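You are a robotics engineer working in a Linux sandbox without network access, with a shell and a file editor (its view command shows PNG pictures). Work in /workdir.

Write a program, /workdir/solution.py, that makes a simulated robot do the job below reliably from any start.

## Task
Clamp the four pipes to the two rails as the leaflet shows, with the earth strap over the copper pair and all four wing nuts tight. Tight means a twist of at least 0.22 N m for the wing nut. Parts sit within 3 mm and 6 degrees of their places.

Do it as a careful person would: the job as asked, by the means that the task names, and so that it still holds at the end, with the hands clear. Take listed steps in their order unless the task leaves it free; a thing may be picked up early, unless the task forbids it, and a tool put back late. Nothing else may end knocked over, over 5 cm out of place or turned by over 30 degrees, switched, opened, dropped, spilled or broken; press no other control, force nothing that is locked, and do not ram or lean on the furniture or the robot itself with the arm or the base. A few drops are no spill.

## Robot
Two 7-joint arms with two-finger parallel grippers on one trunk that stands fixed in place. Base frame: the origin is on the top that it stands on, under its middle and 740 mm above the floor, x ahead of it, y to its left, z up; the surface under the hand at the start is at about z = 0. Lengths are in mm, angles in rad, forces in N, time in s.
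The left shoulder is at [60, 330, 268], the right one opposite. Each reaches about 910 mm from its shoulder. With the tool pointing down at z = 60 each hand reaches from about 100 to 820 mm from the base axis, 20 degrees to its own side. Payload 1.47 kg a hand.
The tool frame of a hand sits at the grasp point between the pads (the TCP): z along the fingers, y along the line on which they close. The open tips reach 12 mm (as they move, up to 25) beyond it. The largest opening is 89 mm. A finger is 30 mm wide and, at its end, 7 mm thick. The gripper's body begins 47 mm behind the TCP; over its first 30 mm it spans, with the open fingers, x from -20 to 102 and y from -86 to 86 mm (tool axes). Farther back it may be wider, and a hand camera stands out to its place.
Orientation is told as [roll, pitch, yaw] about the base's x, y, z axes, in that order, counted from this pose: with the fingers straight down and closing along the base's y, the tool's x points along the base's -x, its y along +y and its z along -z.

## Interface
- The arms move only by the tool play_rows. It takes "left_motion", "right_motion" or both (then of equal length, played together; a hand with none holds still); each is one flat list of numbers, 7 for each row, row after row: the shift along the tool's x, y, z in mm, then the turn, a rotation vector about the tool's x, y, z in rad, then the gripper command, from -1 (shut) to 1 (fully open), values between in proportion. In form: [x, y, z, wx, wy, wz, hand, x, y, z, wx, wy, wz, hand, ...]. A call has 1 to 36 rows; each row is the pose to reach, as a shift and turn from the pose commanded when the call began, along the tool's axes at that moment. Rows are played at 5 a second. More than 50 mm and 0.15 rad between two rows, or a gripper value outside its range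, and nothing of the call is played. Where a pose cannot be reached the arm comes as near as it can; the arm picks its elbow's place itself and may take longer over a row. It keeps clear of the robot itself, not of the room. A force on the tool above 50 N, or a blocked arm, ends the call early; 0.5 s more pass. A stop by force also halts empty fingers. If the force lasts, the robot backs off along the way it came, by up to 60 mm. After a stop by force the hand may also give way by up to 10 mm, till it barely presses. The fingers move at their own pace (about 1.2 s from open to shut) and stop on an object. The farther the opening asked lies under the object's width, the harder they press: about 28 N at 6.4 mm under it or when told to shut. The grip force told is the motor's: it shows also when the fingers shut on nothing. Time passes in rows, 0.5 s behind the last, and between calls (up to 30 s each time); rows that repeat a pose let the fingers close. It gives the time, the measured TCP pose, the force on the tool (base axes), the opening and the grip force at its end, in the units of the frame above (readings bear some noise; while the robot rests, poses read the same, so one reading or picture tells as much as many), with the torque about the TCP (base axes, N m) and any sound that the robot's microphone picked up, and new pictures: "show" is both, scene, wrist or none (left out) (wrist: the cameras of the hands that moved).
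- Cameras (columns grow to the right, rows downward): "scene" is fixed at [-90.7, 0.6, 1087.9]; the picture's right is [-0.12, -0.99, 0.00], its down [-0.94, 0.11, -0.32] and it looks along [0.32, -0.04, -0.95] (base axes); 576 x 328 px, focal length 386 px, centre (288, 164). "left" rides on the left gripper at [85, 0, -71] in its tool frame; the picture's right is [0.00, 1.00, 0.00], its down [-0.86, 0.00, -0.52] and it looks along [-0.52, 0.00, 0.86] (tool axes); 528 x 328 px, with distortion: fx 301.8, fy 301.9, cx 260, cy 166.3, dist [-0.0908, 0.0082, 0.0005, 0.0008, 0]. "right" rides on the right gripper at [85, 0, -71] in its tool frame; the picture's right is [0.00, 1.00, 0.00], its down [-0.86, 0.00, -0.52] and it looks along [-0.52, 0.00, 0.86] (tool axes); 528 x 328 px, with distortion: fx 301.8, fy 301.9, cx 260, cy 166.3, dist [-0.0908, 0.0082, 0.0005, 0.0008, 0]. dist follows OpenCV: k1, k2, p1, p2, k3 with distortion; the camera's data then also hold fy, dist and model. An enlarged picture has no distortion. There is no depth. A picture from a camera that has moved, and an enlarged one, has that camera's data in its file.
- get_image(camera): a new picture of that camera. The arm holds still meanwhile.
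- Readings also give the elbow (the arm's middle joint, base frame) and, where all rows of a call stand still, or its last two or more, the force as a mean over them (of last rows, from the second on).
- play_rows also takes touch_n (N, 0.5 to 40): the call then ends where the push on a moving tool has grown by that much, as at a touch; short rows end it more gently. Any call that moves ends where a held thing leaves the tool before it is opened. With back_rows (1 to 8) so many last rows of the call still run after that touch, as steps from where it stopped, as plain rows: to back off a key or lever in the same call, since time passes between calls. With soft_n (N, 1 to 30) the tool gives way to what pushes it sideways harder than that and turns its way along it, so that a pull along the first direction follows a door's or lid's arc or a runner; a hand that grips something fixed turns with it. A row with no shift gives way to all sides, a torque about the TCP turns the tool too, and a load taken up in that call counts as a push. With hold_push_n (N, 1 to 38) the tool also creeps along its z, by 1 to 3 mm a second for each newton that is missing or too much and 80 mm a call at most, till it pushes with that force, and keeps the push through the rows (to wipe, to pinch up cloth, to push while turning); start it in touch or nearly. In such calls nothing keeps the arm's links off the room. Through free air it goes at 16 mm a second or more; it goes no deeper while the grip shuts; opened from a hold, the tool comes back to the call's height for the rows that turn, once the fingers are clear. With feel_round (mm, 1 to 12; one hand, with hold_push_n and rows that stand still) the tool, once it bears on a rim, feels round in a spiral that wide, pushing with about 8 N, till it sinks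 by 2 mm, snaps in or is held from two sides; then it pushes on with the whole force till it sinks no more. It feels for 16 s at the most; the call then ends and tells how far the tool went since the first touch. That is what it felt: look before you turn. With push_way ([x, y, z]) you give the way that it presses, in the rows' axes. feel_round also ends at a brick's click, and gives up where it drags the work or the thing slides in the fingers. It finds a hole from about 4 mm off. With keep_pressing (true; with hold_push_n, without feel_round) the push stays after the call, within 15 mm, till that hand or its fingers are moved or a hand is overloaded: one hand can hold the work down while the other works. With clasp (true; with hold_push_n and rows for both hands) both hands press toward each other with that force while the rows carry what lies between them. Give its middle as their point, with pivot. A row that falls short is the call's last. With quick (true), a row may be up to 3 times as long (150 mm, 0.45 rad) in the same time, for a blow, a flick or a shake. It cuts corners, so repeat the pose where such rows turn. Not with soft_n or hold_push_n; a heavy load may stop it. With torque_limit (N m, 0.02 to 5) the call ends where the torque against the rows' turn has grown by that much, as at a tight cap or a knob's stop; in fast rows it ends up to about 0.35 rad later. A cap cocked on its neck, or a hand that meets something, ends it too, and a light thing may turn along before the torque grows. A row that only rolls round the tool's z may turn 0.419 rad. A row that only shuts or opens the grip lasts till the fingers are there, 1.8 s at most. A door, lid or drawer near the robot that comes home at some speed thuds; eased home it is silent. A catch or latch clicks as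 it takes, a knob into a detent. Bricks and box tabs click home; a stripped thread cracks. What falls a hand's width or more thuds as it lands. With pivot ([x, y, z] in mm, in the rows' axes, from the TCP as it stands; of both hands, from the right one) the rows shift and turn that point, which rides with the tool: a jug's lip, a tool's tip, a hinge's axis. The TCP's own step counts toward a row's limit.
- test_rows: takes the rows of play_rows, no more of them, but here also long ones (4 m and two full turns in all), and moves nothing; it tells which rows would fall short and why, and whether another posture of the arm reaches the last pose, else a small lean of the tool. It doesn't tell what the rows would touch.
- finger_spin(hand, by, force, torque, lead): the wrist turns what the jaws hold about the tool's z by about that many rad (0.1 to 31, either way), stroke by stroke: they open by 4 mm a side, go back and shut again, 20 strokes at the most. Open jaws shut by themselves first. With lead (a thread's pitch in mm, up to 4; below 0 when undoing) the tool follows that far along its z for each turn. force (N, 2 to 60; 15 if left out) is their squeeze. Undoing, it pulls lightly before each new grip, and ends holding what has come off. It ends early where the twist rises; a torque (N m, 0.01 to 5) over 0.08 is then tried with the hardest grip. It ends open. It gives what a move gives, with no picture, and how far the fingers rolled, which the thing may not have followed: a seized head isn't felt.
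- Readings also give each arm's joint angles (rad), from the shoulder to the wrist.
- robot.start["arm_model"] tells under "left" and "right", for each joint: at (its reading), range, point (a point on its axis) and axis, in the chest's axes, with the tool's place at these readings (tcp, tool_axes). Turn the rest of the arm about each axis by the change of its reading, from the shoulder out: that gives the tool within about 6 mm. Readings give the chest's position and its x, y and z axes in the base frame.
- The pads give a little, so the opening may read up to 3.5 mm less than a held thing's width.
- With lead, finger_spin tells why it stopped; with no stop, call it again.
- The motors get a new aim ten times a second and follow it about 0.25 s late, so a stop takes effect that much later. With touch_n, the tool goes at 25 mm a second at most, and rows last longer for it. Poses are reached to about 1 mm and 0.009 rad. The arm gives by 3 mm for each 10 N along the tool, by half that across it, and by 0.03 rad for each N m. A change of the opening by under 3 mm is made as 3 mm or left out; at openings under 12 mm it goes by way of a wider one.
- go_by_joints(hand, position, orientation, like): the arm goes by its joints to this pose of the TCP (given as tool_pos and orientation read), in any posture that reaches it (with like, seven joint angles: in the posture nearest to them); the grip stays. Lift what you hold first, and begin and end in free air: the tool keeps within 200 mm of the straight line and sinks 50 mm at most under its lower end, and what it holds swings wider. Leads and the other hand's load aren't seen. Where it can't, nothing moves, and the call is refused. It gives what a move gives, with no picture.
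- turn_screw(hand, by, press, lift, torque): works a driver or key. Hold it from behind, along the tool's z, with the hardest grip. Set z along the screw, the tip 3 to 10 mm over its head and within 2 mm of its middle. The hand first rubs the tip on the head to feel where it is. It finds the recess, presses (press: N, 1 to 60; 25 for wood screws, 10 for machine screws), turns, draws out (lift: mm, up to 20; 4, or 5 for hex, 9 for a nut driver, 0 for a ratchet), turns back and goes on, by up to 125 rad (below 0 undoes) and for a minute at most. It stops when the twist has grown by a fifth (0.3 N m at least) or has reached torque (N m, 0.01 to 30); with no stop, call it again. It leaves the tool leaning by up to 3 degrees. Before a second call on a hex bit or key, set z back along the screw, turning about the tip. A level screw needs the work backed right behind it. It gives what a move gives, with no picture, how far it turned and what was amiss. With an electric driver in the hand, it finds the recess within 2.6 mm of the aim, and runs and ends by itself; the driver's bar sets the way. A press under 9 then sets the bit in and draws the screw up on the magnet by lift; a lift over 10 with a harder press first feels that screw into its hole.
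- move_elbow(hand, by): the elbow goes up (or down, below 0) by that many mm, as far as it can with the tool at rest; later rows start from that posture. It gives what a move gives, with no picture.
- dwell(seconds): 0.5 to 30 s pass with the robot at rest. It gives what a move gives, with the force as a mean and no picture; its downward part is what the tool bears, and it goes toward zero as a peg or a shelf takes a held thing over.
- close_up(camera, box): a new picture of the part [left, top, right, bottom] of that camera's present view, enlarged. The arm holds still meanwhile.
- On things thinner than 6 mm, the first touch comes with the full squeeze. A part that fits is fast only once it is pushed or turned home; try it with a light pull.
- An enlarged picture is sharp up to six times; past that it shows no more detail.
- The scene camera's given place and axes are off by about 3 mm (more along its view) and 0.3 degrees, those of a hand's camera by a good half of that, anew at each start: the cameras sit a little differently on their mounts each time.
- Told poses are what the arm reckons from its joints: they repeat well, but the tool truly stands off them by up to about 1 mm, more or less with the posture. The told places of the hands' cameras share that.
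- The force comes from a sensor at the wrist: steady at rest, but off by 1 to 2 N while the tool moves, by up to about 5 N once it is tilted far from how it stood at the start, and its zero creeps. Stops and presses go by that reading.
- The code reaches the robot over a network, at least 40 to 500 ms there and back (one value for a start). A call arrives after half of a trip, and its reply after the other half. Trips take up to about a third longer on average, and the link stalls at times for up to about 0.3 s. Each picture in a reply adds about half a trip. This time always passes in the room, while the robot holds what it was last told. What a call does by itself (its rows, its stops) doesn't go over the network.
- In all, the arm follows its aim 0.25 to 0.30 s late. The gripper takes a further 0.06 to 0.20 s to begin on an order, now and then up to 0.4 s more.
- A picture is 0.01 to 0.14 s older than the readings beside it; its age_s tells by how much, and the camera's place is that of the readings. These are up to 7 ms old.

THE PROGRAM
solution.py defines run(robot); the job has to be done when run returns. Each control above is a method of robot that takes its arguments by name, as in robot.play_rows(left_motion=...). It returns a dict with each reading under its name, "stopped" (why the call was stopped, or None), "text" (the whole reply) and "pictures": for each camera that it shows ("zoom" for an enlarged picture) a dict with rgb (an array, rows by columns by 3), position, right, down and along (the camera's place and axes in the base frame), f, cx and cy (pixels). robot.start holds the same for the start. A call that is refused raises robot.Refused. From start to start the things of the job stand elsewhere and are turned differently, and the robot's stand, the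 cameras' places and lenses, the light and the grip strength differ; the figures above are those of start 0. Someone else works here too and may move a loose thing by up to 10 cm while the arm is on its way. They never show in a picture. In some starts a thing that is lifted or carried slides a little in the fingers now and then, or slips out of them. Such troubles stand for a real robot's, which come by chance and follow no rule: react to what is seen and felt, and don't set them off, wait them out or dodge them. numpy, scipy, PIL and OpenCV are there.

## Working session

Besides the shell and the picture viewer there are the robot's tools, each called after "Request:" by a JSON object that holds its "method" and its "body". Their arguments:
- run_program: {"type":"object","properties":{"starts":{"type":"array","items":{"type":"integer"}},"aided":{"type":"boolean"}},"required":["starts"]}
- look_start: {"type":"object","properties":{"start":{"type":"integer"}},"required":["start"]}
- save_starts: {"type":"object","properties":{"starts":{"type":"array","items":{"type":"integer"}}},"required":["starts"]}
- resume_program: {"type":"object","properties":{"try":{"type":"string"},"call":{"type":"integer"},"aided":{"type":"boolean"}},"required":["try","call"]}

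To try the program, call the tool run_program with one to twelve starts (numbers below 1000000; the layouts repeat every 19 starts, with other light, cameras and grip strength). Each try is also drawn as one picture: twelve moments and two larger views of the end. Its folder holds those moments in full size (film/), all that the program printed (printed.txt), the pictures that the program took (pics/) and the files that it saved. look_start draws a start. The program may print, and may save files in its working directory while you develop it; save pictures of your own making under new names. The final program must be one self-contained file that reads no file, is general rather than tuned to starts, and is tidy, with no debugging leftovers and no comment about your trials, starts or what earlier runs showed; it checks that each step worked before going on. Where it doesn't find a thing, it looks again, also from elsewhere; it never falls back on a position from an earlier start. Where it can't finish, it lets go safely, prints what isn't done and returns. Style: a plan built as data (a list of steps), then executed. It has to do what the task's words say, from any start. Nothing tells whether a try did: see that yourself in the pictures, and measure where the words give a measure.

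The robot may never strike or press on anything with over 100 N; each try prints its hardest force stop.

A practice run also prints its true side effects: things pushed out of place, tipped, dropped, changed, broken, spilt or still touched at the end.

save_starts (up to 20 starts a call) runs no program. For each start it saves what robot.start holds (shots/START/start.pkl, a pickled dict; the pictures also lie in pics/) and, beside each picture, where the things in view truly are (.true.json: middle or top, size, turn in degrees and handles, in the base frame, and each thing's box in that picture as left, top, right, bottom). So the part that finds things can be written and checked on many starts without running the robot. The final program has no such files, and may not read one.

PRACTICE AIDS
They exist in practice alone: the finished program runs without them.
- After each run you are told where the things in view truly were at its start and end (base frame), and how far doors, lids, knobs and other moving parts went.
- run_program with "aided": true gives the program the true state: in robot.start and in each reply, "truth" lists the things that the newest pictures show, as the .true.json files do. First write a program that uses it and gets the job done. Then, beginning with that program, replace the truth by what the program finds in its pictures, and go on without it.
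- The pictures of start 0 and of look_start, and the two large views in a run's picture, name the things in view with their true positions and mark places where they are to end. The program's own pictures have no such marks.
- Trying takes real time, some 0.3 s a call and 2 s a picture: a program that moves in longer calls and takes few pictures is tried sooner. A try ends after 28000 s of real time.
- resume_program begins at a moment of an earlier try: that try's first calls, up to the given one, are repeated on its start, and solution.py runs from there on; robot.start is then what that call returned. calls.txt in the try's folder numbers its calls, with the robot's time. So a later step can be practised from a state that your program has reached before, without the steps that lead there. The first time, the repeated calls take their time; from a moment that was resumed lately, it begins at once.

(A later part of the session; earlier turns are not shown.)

```bash
cd /workdir; cat src/f_find.py
```

```text
# ---------------------------------------------------------------------------------------------
# Finding things
# ---------------------------------------------------------------------------------------------


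def colours(picture):
    """The paint that each pixel shows, and its brightness beside that of the mat around it."""
    if not hasattr(picture, 'paints'):
        red, green, blue = np.moveaxis(np.log(cv2.GaussianBlur(picture.rgb.astype(np.float32), (0, 0), 1) + 6), 2, 0)
        warm, cool = red - green, blue - green
        likely = (0.6 * warm + 0.4 * cool < -0.085) & (np.abs(warm + 0.22) < 0.15) & (np.abs(cool + 0.08) < 0.13)
        if likely.mean() > 0.05:
            warm, cool = warm - np.median(warm[likely]) - 0.21, cool - np.median(cool[likely]) - 0.08
        near = cv2.GaussianBlur(cv2.resize(np.dstack([green * likely, likely]).astype(np.float32), None,
                                           fx=0.125, fy=0.125, interpolation=cv2.INTER_AREA), (0, 0), 4)
        overall = np.median(green[likely] if likely.any() else green)
        picture.brightness = green - cv2.resize((near[..., 0] + 0.01 * overall) / (near[..., 1] + 0.01), picture.size)
        needed = np.interp(picture.brightness, (-0.45, -0.2, 0.2, 0.4, 0.6), (0.1, 0.075, 0.075, 0.11, 0.2))
        picture.paints = np.select(
            [(cool > 0.22) & (warm < -0.08), (warm > 0.65) & (cool > -0.24), (cool < -0.6) & (warm < 0.15),
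             (warm > 0.08) & (cool < -0.2), -0.6 * warm - 0.4 * cool > needed, picture.brightness < -0.15],
            [BLUE, RED, YELLOW, COPPER, MAT, DARK], METAL).astype(np.uint8)
    return picture.paints


def grown(mask, pixels):
    size = 2 * int(round(abs(pixels))) + 1
    change = cv2.dilate if pixels > 0 else cv2.erode
    return change(mask.astype(np.uint8), cv2.getStructuringElement(cv2.MORPH_ELLIPSE, (size, size))) > 0


def edge_distances(picture):
    """For eight directions, the distance from each pixel to the nearest edge that faces that way."""
    if not hasattr(picture, 'distances'):
        xx, xy, yy = np.moveaxis(edge_tensor(picture), 2, 0)
        angle, size = 0.5 * np.arctan2(2 * xy, xx - yy), np.minimum(np.sqrt(xx + yy) / picture.grain, 300) * 100
        edges = cv2.Canny((size * np.cos(angle)).astype(np.int16), (size * np.sin(angle)).astype(np.int16),
                          250, 450, L2gradient=True) > 0
        picture.distances = np.array([
            cv2.distanceTransform((~(edges & (np.abs(np.sin(angle - i * np.pi / 8)) < 0.36))).astype(np.uint8),
                                  cv2.DIST_L2, 3) for i in range(8)])
    return picture.distances


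def templates(picture, shape, places, count):
    """So many outline points of the shape in each pose, and which way their edges face in the picture."""
    shown = shape.facing(moved(np.linalg.inv(places), picture.eye[None])[:, 0]) * shape.weights
    picks = np.array([np.searchsorted(row, (np.arange(count) + 0.5) / count * row[-1]) for row in np.cumsum(shown, 1)])
    points = moved(places, shape.points[picks])
    normals = image_normals(picture, points, shape.tangents[picks] @ places[:, :3, :3].transpose(0, 2, 1))
    return points, np.round(np.arctan2(normals[..., 1], normals[..., 0]) * 8 / np.pi).astype(int) % 8


def search(picture, shape, places, radius, count=2):
    """Slide the poses over the table by up to radius; the few that lie best on the picture's edges."""
    places, maps = np.array(places), edge_distances(picture)
    points, sectors = templates(picture, shape, places, 70)
    middles = moved(places, shape.middle[None])[:, 0]
    scale = picture.focal / picture.local(middles)[:, 2].mean()
    step = max(1.0, shape.radius / 30, 1 / scale)
    offsets = np.array([(x, y, 0) for x, y in product(np.arange(-radius, radius + 0.01, step), repeat=2)])
    slides = picture.pixels(middles[:, None] + offsets) - picture.pixels(middles)[:, None]
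    pixels = np.clip(picture.pixels(points)[:, None] + slides[:, :, None] + 0.5, 0, picture.size - 1).astype(np.int32)
    scores = np.maximum(0, 1 - maps[sectors[:, None], pixels[..., 1], pixels[..., 0]] / (2.2 * step * scale)).mean(2)
    best = []
    for _ in range(count):
        i, j = np.unravel_index(scores.argmax(), scores.shape)
        best.append(shift(*offsets[j]) @ places[i])
        scores[np.einsum('nij,ij->n', places[:, :3, :3], places[i, :3, :3]) > 2.9] = -1
    return best


HEAP_REACH = 60


def search_heap(pictures, kind, spot, space):
    """Poses, in any turn and at any height around the spot, that lie best on the edges in several pictures."""
    shape, spacing = kind.shape, np.clip(340 / kind.shape.radius, 3.5, 18)
    step = np.clip(shape.radius / 20, 1.7, 4)
    angles = list(product(np.arange(0, 360, 18 if kind not in PIPES else 360), 1.4 * spacing * np.arange(-3, 4),
                          np.arange(0, 180, spacing)))
    turns = np.array([pose(axes=axes) for axes in Rotation.from_euler('xyz', angles, degrees=True).as_matrix()])
    turns = turns @ shift(*-shape.middle)
    half, rim, thin = int(HEAP_REACH / step), int(1.3 * shape.radius / step), (shape.high - shape.low).min() / 2
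    line = step * np.arange(-half - rim, half + rim + 1)
    grid = spot + np.dstack([*np.meshgrid(line, line, indexing='ij'), np.zeros((len(line),) * 2)])
    inner, stencils, found = grid[rim:-rim, rim:-rim], [], []
    for picture in pictures:
        points, sectors = templates(picture, shape, shift(*spot) @ turns, 42)
        cells = np.round((picture.at_height(picture.pixels(points), spot[2]) - spot)[..., :2] / step).astype(int)
        stencils.append(np.dstack([sectors, np.clip(cells, -rim, rim) + rim]).transpose(1, 2, 0))
    for level in range(12, 100, 20):
        scores = []
        for picture, stencil in zip(pictures, stencils):
            pixels = picture.pixels(grid + (0, 0, level - spot[2]))
            gaps = np.array([sample(layer + 1, pixels) for layer in edge_distances(picture)]) - 1
            near = np.clip(6.5 - 6 * gaps * picture.local(spot)[2] / picture.focal / (1.7 * step), 0, 6) * (gaps >= 0)
            windows = np.lib.stride_tricks.sliding_window_view(near.astype(np.uint8), inner.shape[:2], (1, 2))
            scores.append(sum(windows[sector, i, j] for sector, i, j in stencil))
        for height in level + np.arange(-8, 9, 4):
            slants = [np.round((spot - p.eye)[:2] * (level - height) / (p.eye[2] - height) / step) for p in pictures]
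            total = sum(np.roll(score, slant.astype(int), (1, 2)).astype(np.int16) for score, slant in zip(scores, slants))
            best = total.max(0) * (height > space.lowest(inner, 24) + thin - 6) * (
                height < space.ground(inner, 0.8 * shape.radius) + thin + 14)
            for i, j in np.argwhere((best == cv2.dilate(best.astype(np.int16), np.ones((7, 7)))) & (best > 0)):
                found.append((best[i, j], shift(*inner[i, j, :2], height) @ turns[total[:, i, j].argmax()]))
    return [place for _, place in sorted(found, key=lambda option: -option[0])]


def likeness(picture, shape, place, others=()):
    """How well the colours inside and around the shape's outline agree with it, from 0 to 1."""
    paints, faces = colours(picture), shape.draw(picture, place)
    scale = picture.focal / picture.local(moved(place, shape.middle))[2]
    known = np.zeros(faces.shape, bool)
    for other in (fingers(picture), *others):
        known |= picture.cover(*other) >= 0
    inside = grown(faces >= 0, -max(1, 0.7 * scale)) & (picture.cover(*fingers(picture)) < 0)
    around = grown(faces >= 0, 2 + 4 * scale) & ~grown(faces >= 0, 2 + scale) & ~known
    if not inside.any():
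        return 0.0
    credit = np.eye(8)
    credit[METAL, [DARK, MAT]], credit[DARK, [METAL, MAT]], credit[BLUE, DARK] = (0.5, 0.3), (0.6, 0.3), 0.3
    credit[OTHER, [DARK, METAL]], credit[YELLOW, MAT] = 1, 1
    normals, ray = shape.normals @ place[:3, :3].T, unit(moved(place, shape.middle) - picture.eye)
    mirrors_mat = (shape.paints == METAL) & (ray[2] - 2 * (normals @ ray) * normals[:, 2] < -0.1)
    credits = np.where(mirrors_mat[:, None], np.maximum(credit[METAL], 0.9 * np.isin(range(8), (MAT, DARK))),
                       credit[shape.paints])
    spill = np.isin(paints[around], shape.paints).sum() / (around.sum() + 20)
    framed = picture.contains(picture.pixels(moved(place, shape.points)), 2).mean()
    return float(credits[faces[inside], paints[inside]].mean() * (1 - spill) * framed)


SURE, DOUBTFUL = 0.55, 0.3


@dataclass(eq=False)
class Sighting:
    kind: Kind
    place: np.ndarray
    quality: float
    perched: bool = False

    @property
    def middle(self):
        return moved(self.place, self.kind.shape.middle)

    def reaches(self, other, margin):
        """Whether it comes within the margin of the box around the other."""
        points, shape = moved(inverse(other.place) @ self.place, self.kind.shape.points), other.kind.shape
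        return np.all((points > shape.low - margin) & (points < shape.high + margin), 1).any()

    def clashes(self, other):
        """Whether only one of the two sightings is to be believed."""
        margin = 8 if (self.quality > SURE) != (other.quality > SURE) else -4
        return np.linalg.norm(self.middle - other.middle) < 18 or self.reaches(other, margin) or other.reaches(self, margin)


def sight(picture, kind, spot, radius, rests, others=()):
    """The best match of a kind whose anchor lies near the spot, which is a point on the ground."""
    anchor = kind.shape.middle if kind.anchor is None else kind.anchor
    found = []
    for index in rests:
        rest = kind.resting(index)
        rest = shift(*-moved(rest, anchor)[:2]) @ rest
        yaws = np.arange(0, 360, np.clip(200 / kind.shape.radius, 2, 8))
        if kind.anchor is None and abs(rest[2, 2]) > 0.99:
            yaws = yaws[yaws < 180]
        for start in search(picture, kind.shape, [shift(*spot) @ turn('z', yaw) @ rest for yaw in yaws], radius):
            place, borne = fit([picture], kind.shape, start, (5, 5, 0.3, 0.3, 0.3, 5), 2.0, others=others)
            found.append(Sighting(kind, place, borne * likeness(picture, kind.shape, place, others)))
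    return max(found, key=lambda sighting: sighting.quality)


def sight_perched(pictures, kind, spot, room):
    """The best match of a kind that lies anyhow on or between other things, from pictures taken from several sides."""
    shape, space, others = kind.shape, room.space(), pictures[0].shown(room.things())

    def refit(place):
        for _ in range(2):
            place, borne = fit(pictures, shape, place, (3, 3, 3, 12, 12, 12), 3, others=others)
        alike = np.mean([likeness(picture, shape, place, others) for picture in pictures])
        return Sighting(kind, place, borne * min(1, alike / 0.6) * (space.sunk(shape, place) < 0.25), perched=True)
    starts = [start for start in search_heap(pictures, kind, spot, space) if space.sunk(shape, start) < 0.4]
    best = max(map(refit, starts[:16] or [shift(*spot)]), key=lambda sighting: sighting.quality)
    tipped = [best.place @ shift(*shape.middle) @ turn(axis, angle / shape.radius) @ shift(*-shape.middle)
              for axis, angle in product('xyz', (-450, 450))]
    return max([best, *map(refit, tipped)], key=lambda sighting: sighting.quality)


def patches(picture, paint, others):
    """Pixel and area (mm2) of each patch of that paint which lies free and isn't one of the other things."""
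    paints = colours(picture)
    known, mask = np.zeros(paints.shape, bool), paints == paint
    for shape, place in others:
        covered = picture.cover(shape, place) >= 0
        known |= covered
        if paint in shape.paints or (paint in (DARK, METAL) and shape is not RACK):
            mask &= ~grown(covered, 1)
    mask = grown(grown(mask, -1), 1)
    count, labels, boxes, middles = cv2.connectedComponentsWithStats(mask.astype(np.uint8))
    for i in range(1, count):
        ray = picture.rays(middles[i])
        if ray[2] > -0.3 or boxes[i, 4] < 12:
            continue
        size = (12 - picture.eye[2]) / ray[2] / picture.focal
        around = grown(labels == i, 12 / size) & ~grown(labels == i, 4 / size)
        if ((paints == MAT) | known)[around].mean() > 0.3:
            yield middles[i], boxes[i, 4] * size ** 2 / -ray[2]


class TopView:
    """What the pictures show of the table, as seen from straight above."""
    CELL, CORNER, CELLS = 4, np.array([-120, -1100]), (225, 550)

    def __init__(self, pictures, known=()):
        self.shares, self.brightness = np.zeros((*self.CELLS, 8), np.float32), np.zeros(self.CELLS, np.float32)
        self.bare = np.zeros(self.CELLS, bool)
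        for picture in pictures:
            self.add(picture, known)

    def add(self, picture, known):
        rows, columns = np.indices(self.CELLS)
        points = np.dstack([rows * self.CELL + self.CORNER[0], columns * self.CELL + self.CORNER[1], 0 * rows])
        pixels = np.round(picture.pixels(points)).astype(int)
        seen = picture.contains(pixels) & (picture.local(points)[..., 2] > 0)
        u, v = pixels[seen].T
        weight = unit(picture.eye - points[seen])[:, 2] ** 12
        self.shares[rows[seen], columns[seen], colours(picture)[v, u]] += weight
        self.brightness[seen] += weight * picture.brightness[v, u]
        covered = sum((picture.cover(*thing) >= 0 for thing in picture.shown(known)), colours(picture) == MAT)
        self.bare[seen] |= covered[v, u]

    def clutter(self, tallest):
        """Heights to reckon with where the mat didn't show: the wider a patch, the taller the thing may be."""
        strange = grown(grown(grown((self.shares.sum(2) > 0) & ~self.bare, -1), 4), -3)
        strange[:(130 - self.CORNER[0]) // self.CELL] = False
        depth = cv2.distanceTransform(strange.astype(np.uint8), cv2.DIST_L2, 3) * self.CELL
        return np.minimum(tallest, 20 + 3 * depth) * strange

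    def match(self, pattern, yaws):
        """The pose at which a pattern scores most; its entries are (layer, xs, ys, weight) of rectangles."""
        total = self.shares.sum(2) + 1e-6
        layers = {'mat': self.bare, 'wood': self.shares[..., COPPER] / total, 'bright': self.brightness / total,
                  'grey': (self.shares[..., DARK] + self.shares[..., METAL]) / total, 'red': self.shares[..., RED] / total}
        best = -np.inf, None
        for yaw in yaws:
            kernels = {name: np.zeros((121, 121), np.float32) for name, *_ in pattern}
            for name, xs, ys, weight in pattern:
                corners = moved(turn('z', yaw), rectangle(xs, ys, 0))[:, 1::-1] / self.CELL + 60
                patch = cv2.fillPoly(np.zeros((121, 121), np.float32), [np.round(corners).astype(np.int32)], 1)
                kernels[name] += patch * weight / patch.sum()
            score = sum(cv2.filter2D(layers[name].astype(np.float32), -1, kernel, borderType=cv2.BORDER_CONSTANT)
                        for name, kernel in kernels.items())
            cell = np.array(np.unravel_index(score.argmax(), score.shape))
            if score.max() > best[0]:
                best = score.max(), shift(*(cell * self.CELL + self.CORNER)) @ turn('z', yaw)
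        return best[1]


def surround(half_x, half_y, weight):
    return [('mat', xs, ys, weight / 4) for xs, ys in (
        ((half_x + 4, half_x + 20), span(half_y)), ((-half_x - 20, -half_x - 4), span(half_y)),
        (span(half_x), (half_y + 4, half_y + 20)), (span(half_x), (-half_y - 20, -half_y - 4)))]


PLATE_PATTERN = [('grey', span(92), span(146), 1), ('mat', span(92), span(146), -1), *surround(95, 150, 1),
                 ('bright', span(35), span(130), -1), *(('bright', span(16, x), span(125), 0.5) for x in RAILS)]
RACK_PATTERN = [('wood', span(73), span(116), 1.5), ('mat', span(73), span(116), -2), *surround(75, 118, 3),
                *(('red', span(20, x), span(116), 15) for x in span(95))]
LEAFLET_PATTERN = [('mat', (4, 50), span(205), -1), ('bright', (4, 50), span(205), 1), ('grey', (4, 50), span(205), 0.5),
                   ('mat', (-25, -4), span(205), 1), ('mat', (0, 30), (216, 236), 0.4), ('mat', (0, 30), (-236, -216), 0.4)]


def find_fixture(pictures, shape, guess):
    """Refine the rough pose of a big thing that stands on the table."""
    pictures = sorted(pictures, key=lambda picture: -outline(picture, shape, guess)[2].sum())[:4]
    starts = search(pictures[0], shape, [guess @ turn('z', yaw) for yaw in np.arange(-6, 6.1, 1.5)], 20, 1)
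    return max((fit(pictures, shape, start, (20, 20, 0.1, 0.01, 0.01, 10), 8) for start in (guess, *starts)),
               key=lambda result: result[1])


def spot_parts(picture, kinds, others, every_rest=False):
    """Sightings of these kinds, at most one for each patch of colour."""
    found = []
    for paint in (YELLOW, RED, METAL, BLUE, DARK, COPPER):
        tried = [kind for kind in kinds if paint == kind.patch[0] or (every_rest and paint in kind.shape.paints)]
        for pixel, area in patches(picture, paint, others) if tried else ():
            if any(picture.cover(s.kind.shape, s.place)[int(pixel[1]), int(pixel[0])] >= 0
                   for s in found if s.quality > SURE):
                continue
            options = []
            for kind in tried:
                usual = paint == kind.patch[0] and kind.patch[1] < area < kind.patch[2]
                if usual or (every_rest and kind.patch[1] / 3 < area < kind.patch[2] * 1.5):
                    spot = picture.at_height(pixel, 0.7 * kind.shape.high[2] + 4 * (kind is WASTE_PIPE))
                    rests = range(len(kind.rests)) if every_rest else (0,)
                    options.append(sight(picture, kind, (*spot[:2], kind.ground), 14, rests, others))
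            found += sorted(options, key=lambda sighting: -sighting.quality)[:1]
    return found


def vanished(picture, part):
    """Whether the picture shows the bare mat where the part was, and round about."""
    if not picture.contains(picture.pixels(part.middle), 10):
        return False
    drawn = part.kind.shape.draw(picture, part.place) >= 0
    around = grown(drawn, 8 * picture.focal / picture.local(part.middle)[2])
    return drawn.any() and (colours(picture)[around] != MAT).sum() < 0.2 * drawn.sum()


def settled(kind, place):
    """The pose in which a part comes to rest on the table when it is let go in this one."""
    rests = [kind.resting(index) @ turn('z', twin) for index in range(len(kind.rests)) for twin in (0, 180)]
    rest = max(rests, key=lambda rest: rest[2, :3] @ place[2, :3])
    spin = place[:3, :3] @ rest[:3, :3].T
    yaw = np.degrees(np.arctan2(spin[1, 0] - spin[0, 1], spin[0, 0] + spin[1, 1]))
    return shift(*moved(place, kind.shape.middle)[:2]) @ turn('z', yaw) @ rest
```

```bash
cd /workdir; cat src/g_room.py
```

```text
# ---------------------------------------------------------------------------------------------
# The room, and the ways of an arm through it
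# ---------------------------------------------------------------------------------------------

TALLEST, TABLE_DEPTH, LINK_RADIUS = 280, 735, 52


def lattice(xs, ys, zs, step):
    """Points that fill a box."""
    lines = [np.linspace(low, high, int(np.ceil(abs(high - low) / step)) + 1) for low, high in (xs, ys, zs)]
    return np.stack(np.meshgrid(*lines), -1).reshape(-1, 3)


@lru_cache(32)
def finger_points(opening, shut):
    """Points of the space that the fingers sweep as they shut from one opening to another."""
    tip, face = max(tip_length(opening), tip_length(shut)), opening / 2
    points = np.r_[lattice(span(15.5), (shut / 2, face + 7), (tip, tip), 3.5),
                   lattice(span(15.5), (face, face + 7), (tip - 30, tip - 10), 10),
                   lattice(span(8), (face + 10.5, face + 14), (tip - 10, tip - 10), 4),
                   lattice(span(14), (face + 8, face + 17), (tip - 42, tip - 42), 5)]
    return np.r_[points, points * (1, -1, 1)]


@lru_cache(32)
def body_points(opening):
    """Points on the gripper's links, its body and its camera."""
    return np.r_[lattice(span(6), span(53 + 0.36 * opening), (-47, -47), 7),
                 lattice((-20, 26), span(52), (-47, -47), 12), lattice(span(36), span(52), (-150, -100), 25),
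                 lattice((69, 102), span(15), (-98, -67), 16), lattice((-55, -32), span(25), (-118, -82), 25)]


def hand_gaps(chain, tools, opening):
    """How far the hand stays from the room that the robot keeps free around its columns."""
    balls = np.array([(80, 0, -89, 97), *((0, side * opening / 2, tip_length(opening) - 18, 126) for side in (1, -1)),
                      *((0, side * (45 + 0.3 * opening), -60, 91) for side in (1, -1))])
    (x, y, z), (ahead, aside, _) = np.moveaxis(moved(tools, balls[:, :3]), -1, 0), chain.shoulder
    return (np.linalg.norm([x - ahead, np.abs(y) - abs(aside), np.minimum(0, z - 110)], axis=0) - balls[:, 3]).min(-1)


def self_gaps(chain, joints, opening):
    """The same for the hand and the wrist together."""
    (tools, points, _), (ahead, aside, _) = chain.forward(joints), chain.shoulder
    own = np.linalg.norm(moved(tools, [(0, 0, -WRIST_LENGTH)])[:, 0, :2] - (ahead, aside), axis=1) - 155
    other = np.linalg.norm(points[:, 5, :2] - (ahead, -aside), axis=1) - 193
    return np.min([hand_gaps(chain, tools, opening), own, other], 0)


def upper_arm_gaps(chain, joints, points):
    """How far points stay from the upper arm, which juts out sideways at the shoulder."""
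    _, pivots, axes = chain.forward(joints)
    along, aside, radii = np.array([(0, 0, 0.3, 0.6, 1), (0, 75, 65, 0, 0), (65, 65, 60, 55, 75)])[..., None]
    balls = chain.shoulder + along * (pivots[:, 3:4] - chain.shoulder) + aside * axes[:, 1:2]
    return (np.linalg.norm(points[:, None] - balls[:, :, None], axis=-1) - radii).min((1, 2))


class Room:
    """What stands on the table: fixtures, loose parts, mounted parts, and clutter of unknown kind."""
    CELL, CORNER, CELLS = TopView.CELL / 2, TopView.CORNER, tuple(2 * n for n in TopView.CELLS)

    def __init__(self, shoulders):
        self.fixtures = [(MAST, shift()), *((COLUMN, shift(x, y)) for x, y, _ in shoulders)]
        self.loose, self.mounted = [], []
        self.clutter = np.full(TopView.CELLS, TALLEST)
        self.key = self.last_space = None

    @property
    def plate(self):
        return self.fixtures[-1][1]

    def clear_around(self, part):
        """Forget the clutter and the doubtful sightings at a part: they may have been the part itself."""
        self.loose = [other for other in self.loose if other.quality > SURE or not other.reaches(part, 30)]
        cells = (moved(part.place, part.kind.shape.corners)[:, :2] - self.CORNER) / TopView.CELL
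        covered = cv2.fillPoly(np.zeros(TopView.CELLS, np.uint8), [cv2.convexHull(cells[:, ::-1].astype(np.int32))], 1)
        self.clutter = self.clutter * ~grown(covered, 30 / TopView.CELL)

    def things(self, without=None):
        return self.fixtures + [(p.kind.shape, p.place) for p in self.loose + self.mounted if p is not without]

    def space(self, without=None):
        key = [(shape, place.tobytes()) for shape, place in self.things(without)], self.clutter.sum()
        if key != self.key:
            self.key, self.last_space = key, Space(self.heights(without))
        return self.last_space

    def heights(self, without):
        faces, canvas = [], np.zeros(self.CELLS, np.float32)
        for shape, place in self.things(without):
            corners = moved(place, shape.corners)
            cells = np.round((corners[:, :2] - self.CORNER)[:, ::-1] / self.CELL * 8).astype(np.int32)
            tops = np.maximum.reduceat(corners[:, 2], shape.cuts[:-1])
            faces += [(float(tops[i]), cells[shape.cuts[i]:shape.cuts[i + 1]])
                      for i in np.flatnonzero(shape.normals @ place[2, :3] > 0.01)]
        for top, cells in sorted(faces, key=lambda face: face[0]):
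            cv2.fillPoly(canvas, [cells], top, shift=3)
        canvas[int((TABLE_DEPTH - self.CORNER[0]) / self.CELL):] = 1000
        return np.maximum(canvas, np.kron(self.clutter, np.ones((2, 2))).astype(np.float32))


class Space:
    """Tells how far points and arms stay above the things in the room."""

    def __init__(self, heights):
        self.layers = {0: heights}

    def ground(self, points, margin=0):
        """The greatest height within the margin around each point."""
        cells = int(round(margin / Room.CELL))
        if cells not in self.layers:
            disc = cv2.getStructuringElement(cv2.MORPH_ELLIPSE, (2 * cells + 1,) * 2)
            self.layers[cells] = cv2.dilate(self.layers[0], disc)
        index = np.clip(np.round((points[..., :2] - Room.CORNER) / Room.CELL).astype(int), 0, np.array(Room.CELLS) - 1)
        return self.layers[cells][index[..., 0], index[..., 1]]

    def lowest(self, points, margin):
        return np.min([self.ground(points + offset) for offset in lattice(span(margin), span(margin), (0, 0), 8)], 0)

    def sunk(self, shape, place):
        """The share of a shape that would lie in or under other things."""
        points = moved(place, shape.points)
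        return (points[:, 2] < self.ground(points) - 2).mean()

    def headroom(self, tools, points, margin):
        points = moved(np.asarray(tools), points)
        return (points[..., 2] - self.ground(points, margin)).min(-1)

    def fits_hand(self, tools, opening, margin, headroom, load=None):
        fits = self.headroom(tools, finger_points(opening, opening), margin) > headroom
        if load is not None:
            fits &= self.headroom(tools, moved(load.place, load.kind.shape.points[::3]), margin) > headroom
        return fits & (self.headroom(tools, body_points(opening), max(margin, 6)) > max(headroom, 3))

    def fits_links(self, chain, joints):
        """Whether the flange, the two ends of the wrist and the forearm stay clear."""
        tools, points, axes = chain.forward(joints)
        elbow, wrist, across = points[:, 3:4], points[:, 5:6], 20 * axes[:, 5:6]
        centres = np.concatenate([moved(tools, [(0, 0, -190), (0, 0, -WRIST_LENGTH)]), wrist - across, wrist + across,
                                  (elbow + 2 * wrist) / 3], 1)
        return (centres[..., 2] - self.ground(centres, LINK_RADIUS) > (45, 60, 100, 100, 70)).all(1)

    def reach(self, arm, tools, opening, margin, headroom, like=None):
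        """Postures for these tool poses, and which of them the arm can take without touching anything."""
        tools = np.asarray(tools).reshape(-1, 4, 4)
        joints, able = np.zeros((len(tools), 7)), self.fits_hand(tools, opening, margin, headroom)
        if able.any():
            joints[able], reached = arm.chain.postures(tools[able], None if like is None else like[able])
            able[able] = (reached & self.fits_links(arm.chain, joints[able])
                          & (self_gaps(arm.chain, joints[able], opening) > -3))
        return joints, able

    def in_sight(self, eyes, target):
        rays = np.asarray(eyes) - target
        points = target + unit(rays)[:, None] * np.linspace(40, np.linalg.norm(rays, axis=1), 40).T[..., None]
        return (points[..., 2] > self.ground(points, 8)).all(1)


def home(joints):
    """A posture with the hand high up; if the wrist is turned over, one from which it can be turned back."""
    side = turned_over(joints)
    middle = (-0.3, 0, 2.3, 2.85 * side, 0.45) if side else (0.05, 0, 1.7, 0, 1.39)
    return np.array([np.clip(joints[0], -2, 1.1), *middle, joints[6]])


def climb(arm, tool, joints, level):
    """Postures straight above a pose, up to that level; in short steps near a column, which a bowed way would touch."""
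    height = level - tool[2, 3]
    if height < 15:
        return []
    count = 1 + int(height / 100) * int(hand_gaps(arm.chain, tool, arm.opening) < 30)
    postures, reached = arm.chain.solve([raised(tool, height * (i + 1) / count) for i in range(count)], [joints] * count)
    return list(postures[reached])


def routes(arm, goal, posture):
    """Lists of postures that lead to the goal: ever higher ones, also ahead of the mast or by the home circle."""
    ends, both = (arm.aim, goal), (arm.joints, posture)
    flips = [home(joints) for joints in both if turned_over(joints) and turned_over(arm.joints) != turned_over(posture)]
    for level in (0, 80, 120, 170, 230, 300, 360):
        rises, falls = climb(arm, arm.aim, arm.joints, level), climb(arm, goal, posture, level)[::-1]
        yield [*rises, *flips, *falls, posture]
        if level > 150 and min(end[0, 3] for end in ends) < 170:
            porches = [downward((max(190, end[0, 3]), end[1, 3], max(level, end[2, 3])), heading(end)) for end in ends]
            (out, back), reached = arm.chain.solve(porches, ([arm.joints, *rises][-1], [*falls, posture][0]))
            yield [*rises, *[out] * int(reached[0]), *flips, *[back] * int(reached[1]), *falls, posture]
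        if level > 150 or flips:
            yield [*rises, *map(home, both), *falls, posture]


def legs(chain, start, end):
    """The move split until each leg keeps near to its straight line, and postures all along it."""
    between_ends = np.linspace(start, end, int(np.abs(end - start).max() / 0.03) + 3)
    points = chain.forward(between_ends)[0][:, :3, 3]
    sink = min(points[0, 2], points[-1, 2]) - points[:, 2].min()
    if sink > 35 or np.linalg.norm(points - np.linspace(points[0], points[-1], len(points)), axis=1).max() > 160:
        middle = (start + end) / 2
        return legs(chain, start, middle)[0] + legs(chain, middle, end)[0], between_ends
    return [end], between_ends


def follow(arm, stops, goal):
    """Go from posture to posture; tells whether the robot found its way.

    It finds odd postures only from near by, so the way to them, and any way it has refused, is cut into short legs.
    """
    for count, stop in enumerate(stops, 1):
        origin, start, end = arm.aim, arm.joints, goal if count == len(stops) else arm.chain.forward(stop[None])[0][0]
        short = np.linspace(start, stop, int(np.linalg.norm(stop - start) / 0.7) + 2)[1:]
        if (len(short) == 1 or max(abs(start[4]), abs(stop[4])) < 1) and arm.jump(end, stop):
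            continue
        if arm.aim is not origin or len(short) == 1:
            return False
        refusals = 0
        for tool, joints in zip([*arm.chain.forward(short)[0][:-1], end], short):
            origin = arm.aim
            refusals = 0 if arm.jump(tool, joints) else refusals + 1 + (arm.aim is not origin or tool is end)
            if refusals > 1:
                return False
    return True


def travel(arm, space, goal, posture):
    """Take the arm through free air to the goal, by a roomy way if there is one; tells whether it got there."""
    def clearance(joints):
        tools, opening = arm.chain.forward(joints)[0], round(arm.opening)
        from_ends = np.minimum(*(np.linalg.norm(tools[:, :3, 3] - end[:3, 3], axis=1) for end in (arm.aim, goal)))
        grades = sum(space.fits_hand(tools, opening, *room, arm.load).astype(int) for room in ((4, 5), (8, 12), (16, 28)))
        grades = np.where((from_ends < 50) & (grades > 0), 3, grades) * space.fits_links(arm.chain, joints)
        gaps = hand_gaps(arm.chain, tools, opening)
        grades *= gaps > min(-2, gaps[0], gaps[-1]) - 4
        if arm.load:
            points = moved(tools @ arm.load.place, arm.load.kind.shape.points[::5])
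            grades *= np.minimum(upper_arm_gaps(arm.chain, joints, points),
                                 upper_arm_gaps(arm.other.chain, arm.other.joints[None], points)) > 12
        return np.where(from_ends < 12, 3, grades).min()

    def ways():
        narrow = []
        for route in routes(arm, goal, posture):
            pieces = [legs(arm.chain, a, b) for a, b in zip([arm.joints, *route], route)]
            grade = clearance(np.concatenate([piece[1] for piece in pieces]))
            stops = np.array([stop for piece in pieces for stop in piece[0]])
            if grade == 3:
                yield stops
            elif grade:
                narrow.append((grade, stops))
        yield from (stops for _, stops in sorted(narrow, key=lambda way: -way[0]))

    for _ in range(4):
        origin = arm.aim
        for stops in ways():
            if follow(arm, stops, goal):
                return True
            if arm.aim is not origin:
                break
        if arm.aim is origin and not slip_out(arm, space):
            break
    return False


def slip_out(arm, space):
    """Feel the way up and outward from a cramped pose; tells whether the hand moved."""
    opening, origin, joints = round(arm.opening), arm.aim, arm.joints[None]
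    if (space.fits_hand(origin, opening, 16, 28, arm.load) and space.fits_links(arm.chain, joints)[0]
            and self_gaps(arm.chain, joints, opening)[0] > 40):
        return False
    offsets = [(x, y, z) for x, y, z in product((0, 60, -60), (0, 60, -60), (30, 80))]
    paths = np.array([[shift(*np.multiply(offset, i / 8)) @ origin for i in range(1, 9)] for offset in offsets])
    ends, reached = arm.chain.solve(paths[:, -1], joints.repeat(len(paths), 0))
    rooms = sum(weight * space.fits_hand(paths, opening, *room, arm.load).sum(1)
                for weight, room in ((5, (0, 0)), (2, (4, 5)), (1, (16, 28))))
    rooms = rooms + np.minimum(60, self_gaps(arm.chain, ends, opening)) / 5 - 10 * ~reached
    for path in paths[np.argsort(-rooms, kind='stable')[:6]]:
        if arm.can(list(path)):
            arm.play(list(path), touch_n=4)
            break
    return distance(arm.aim, origin) > 10
```

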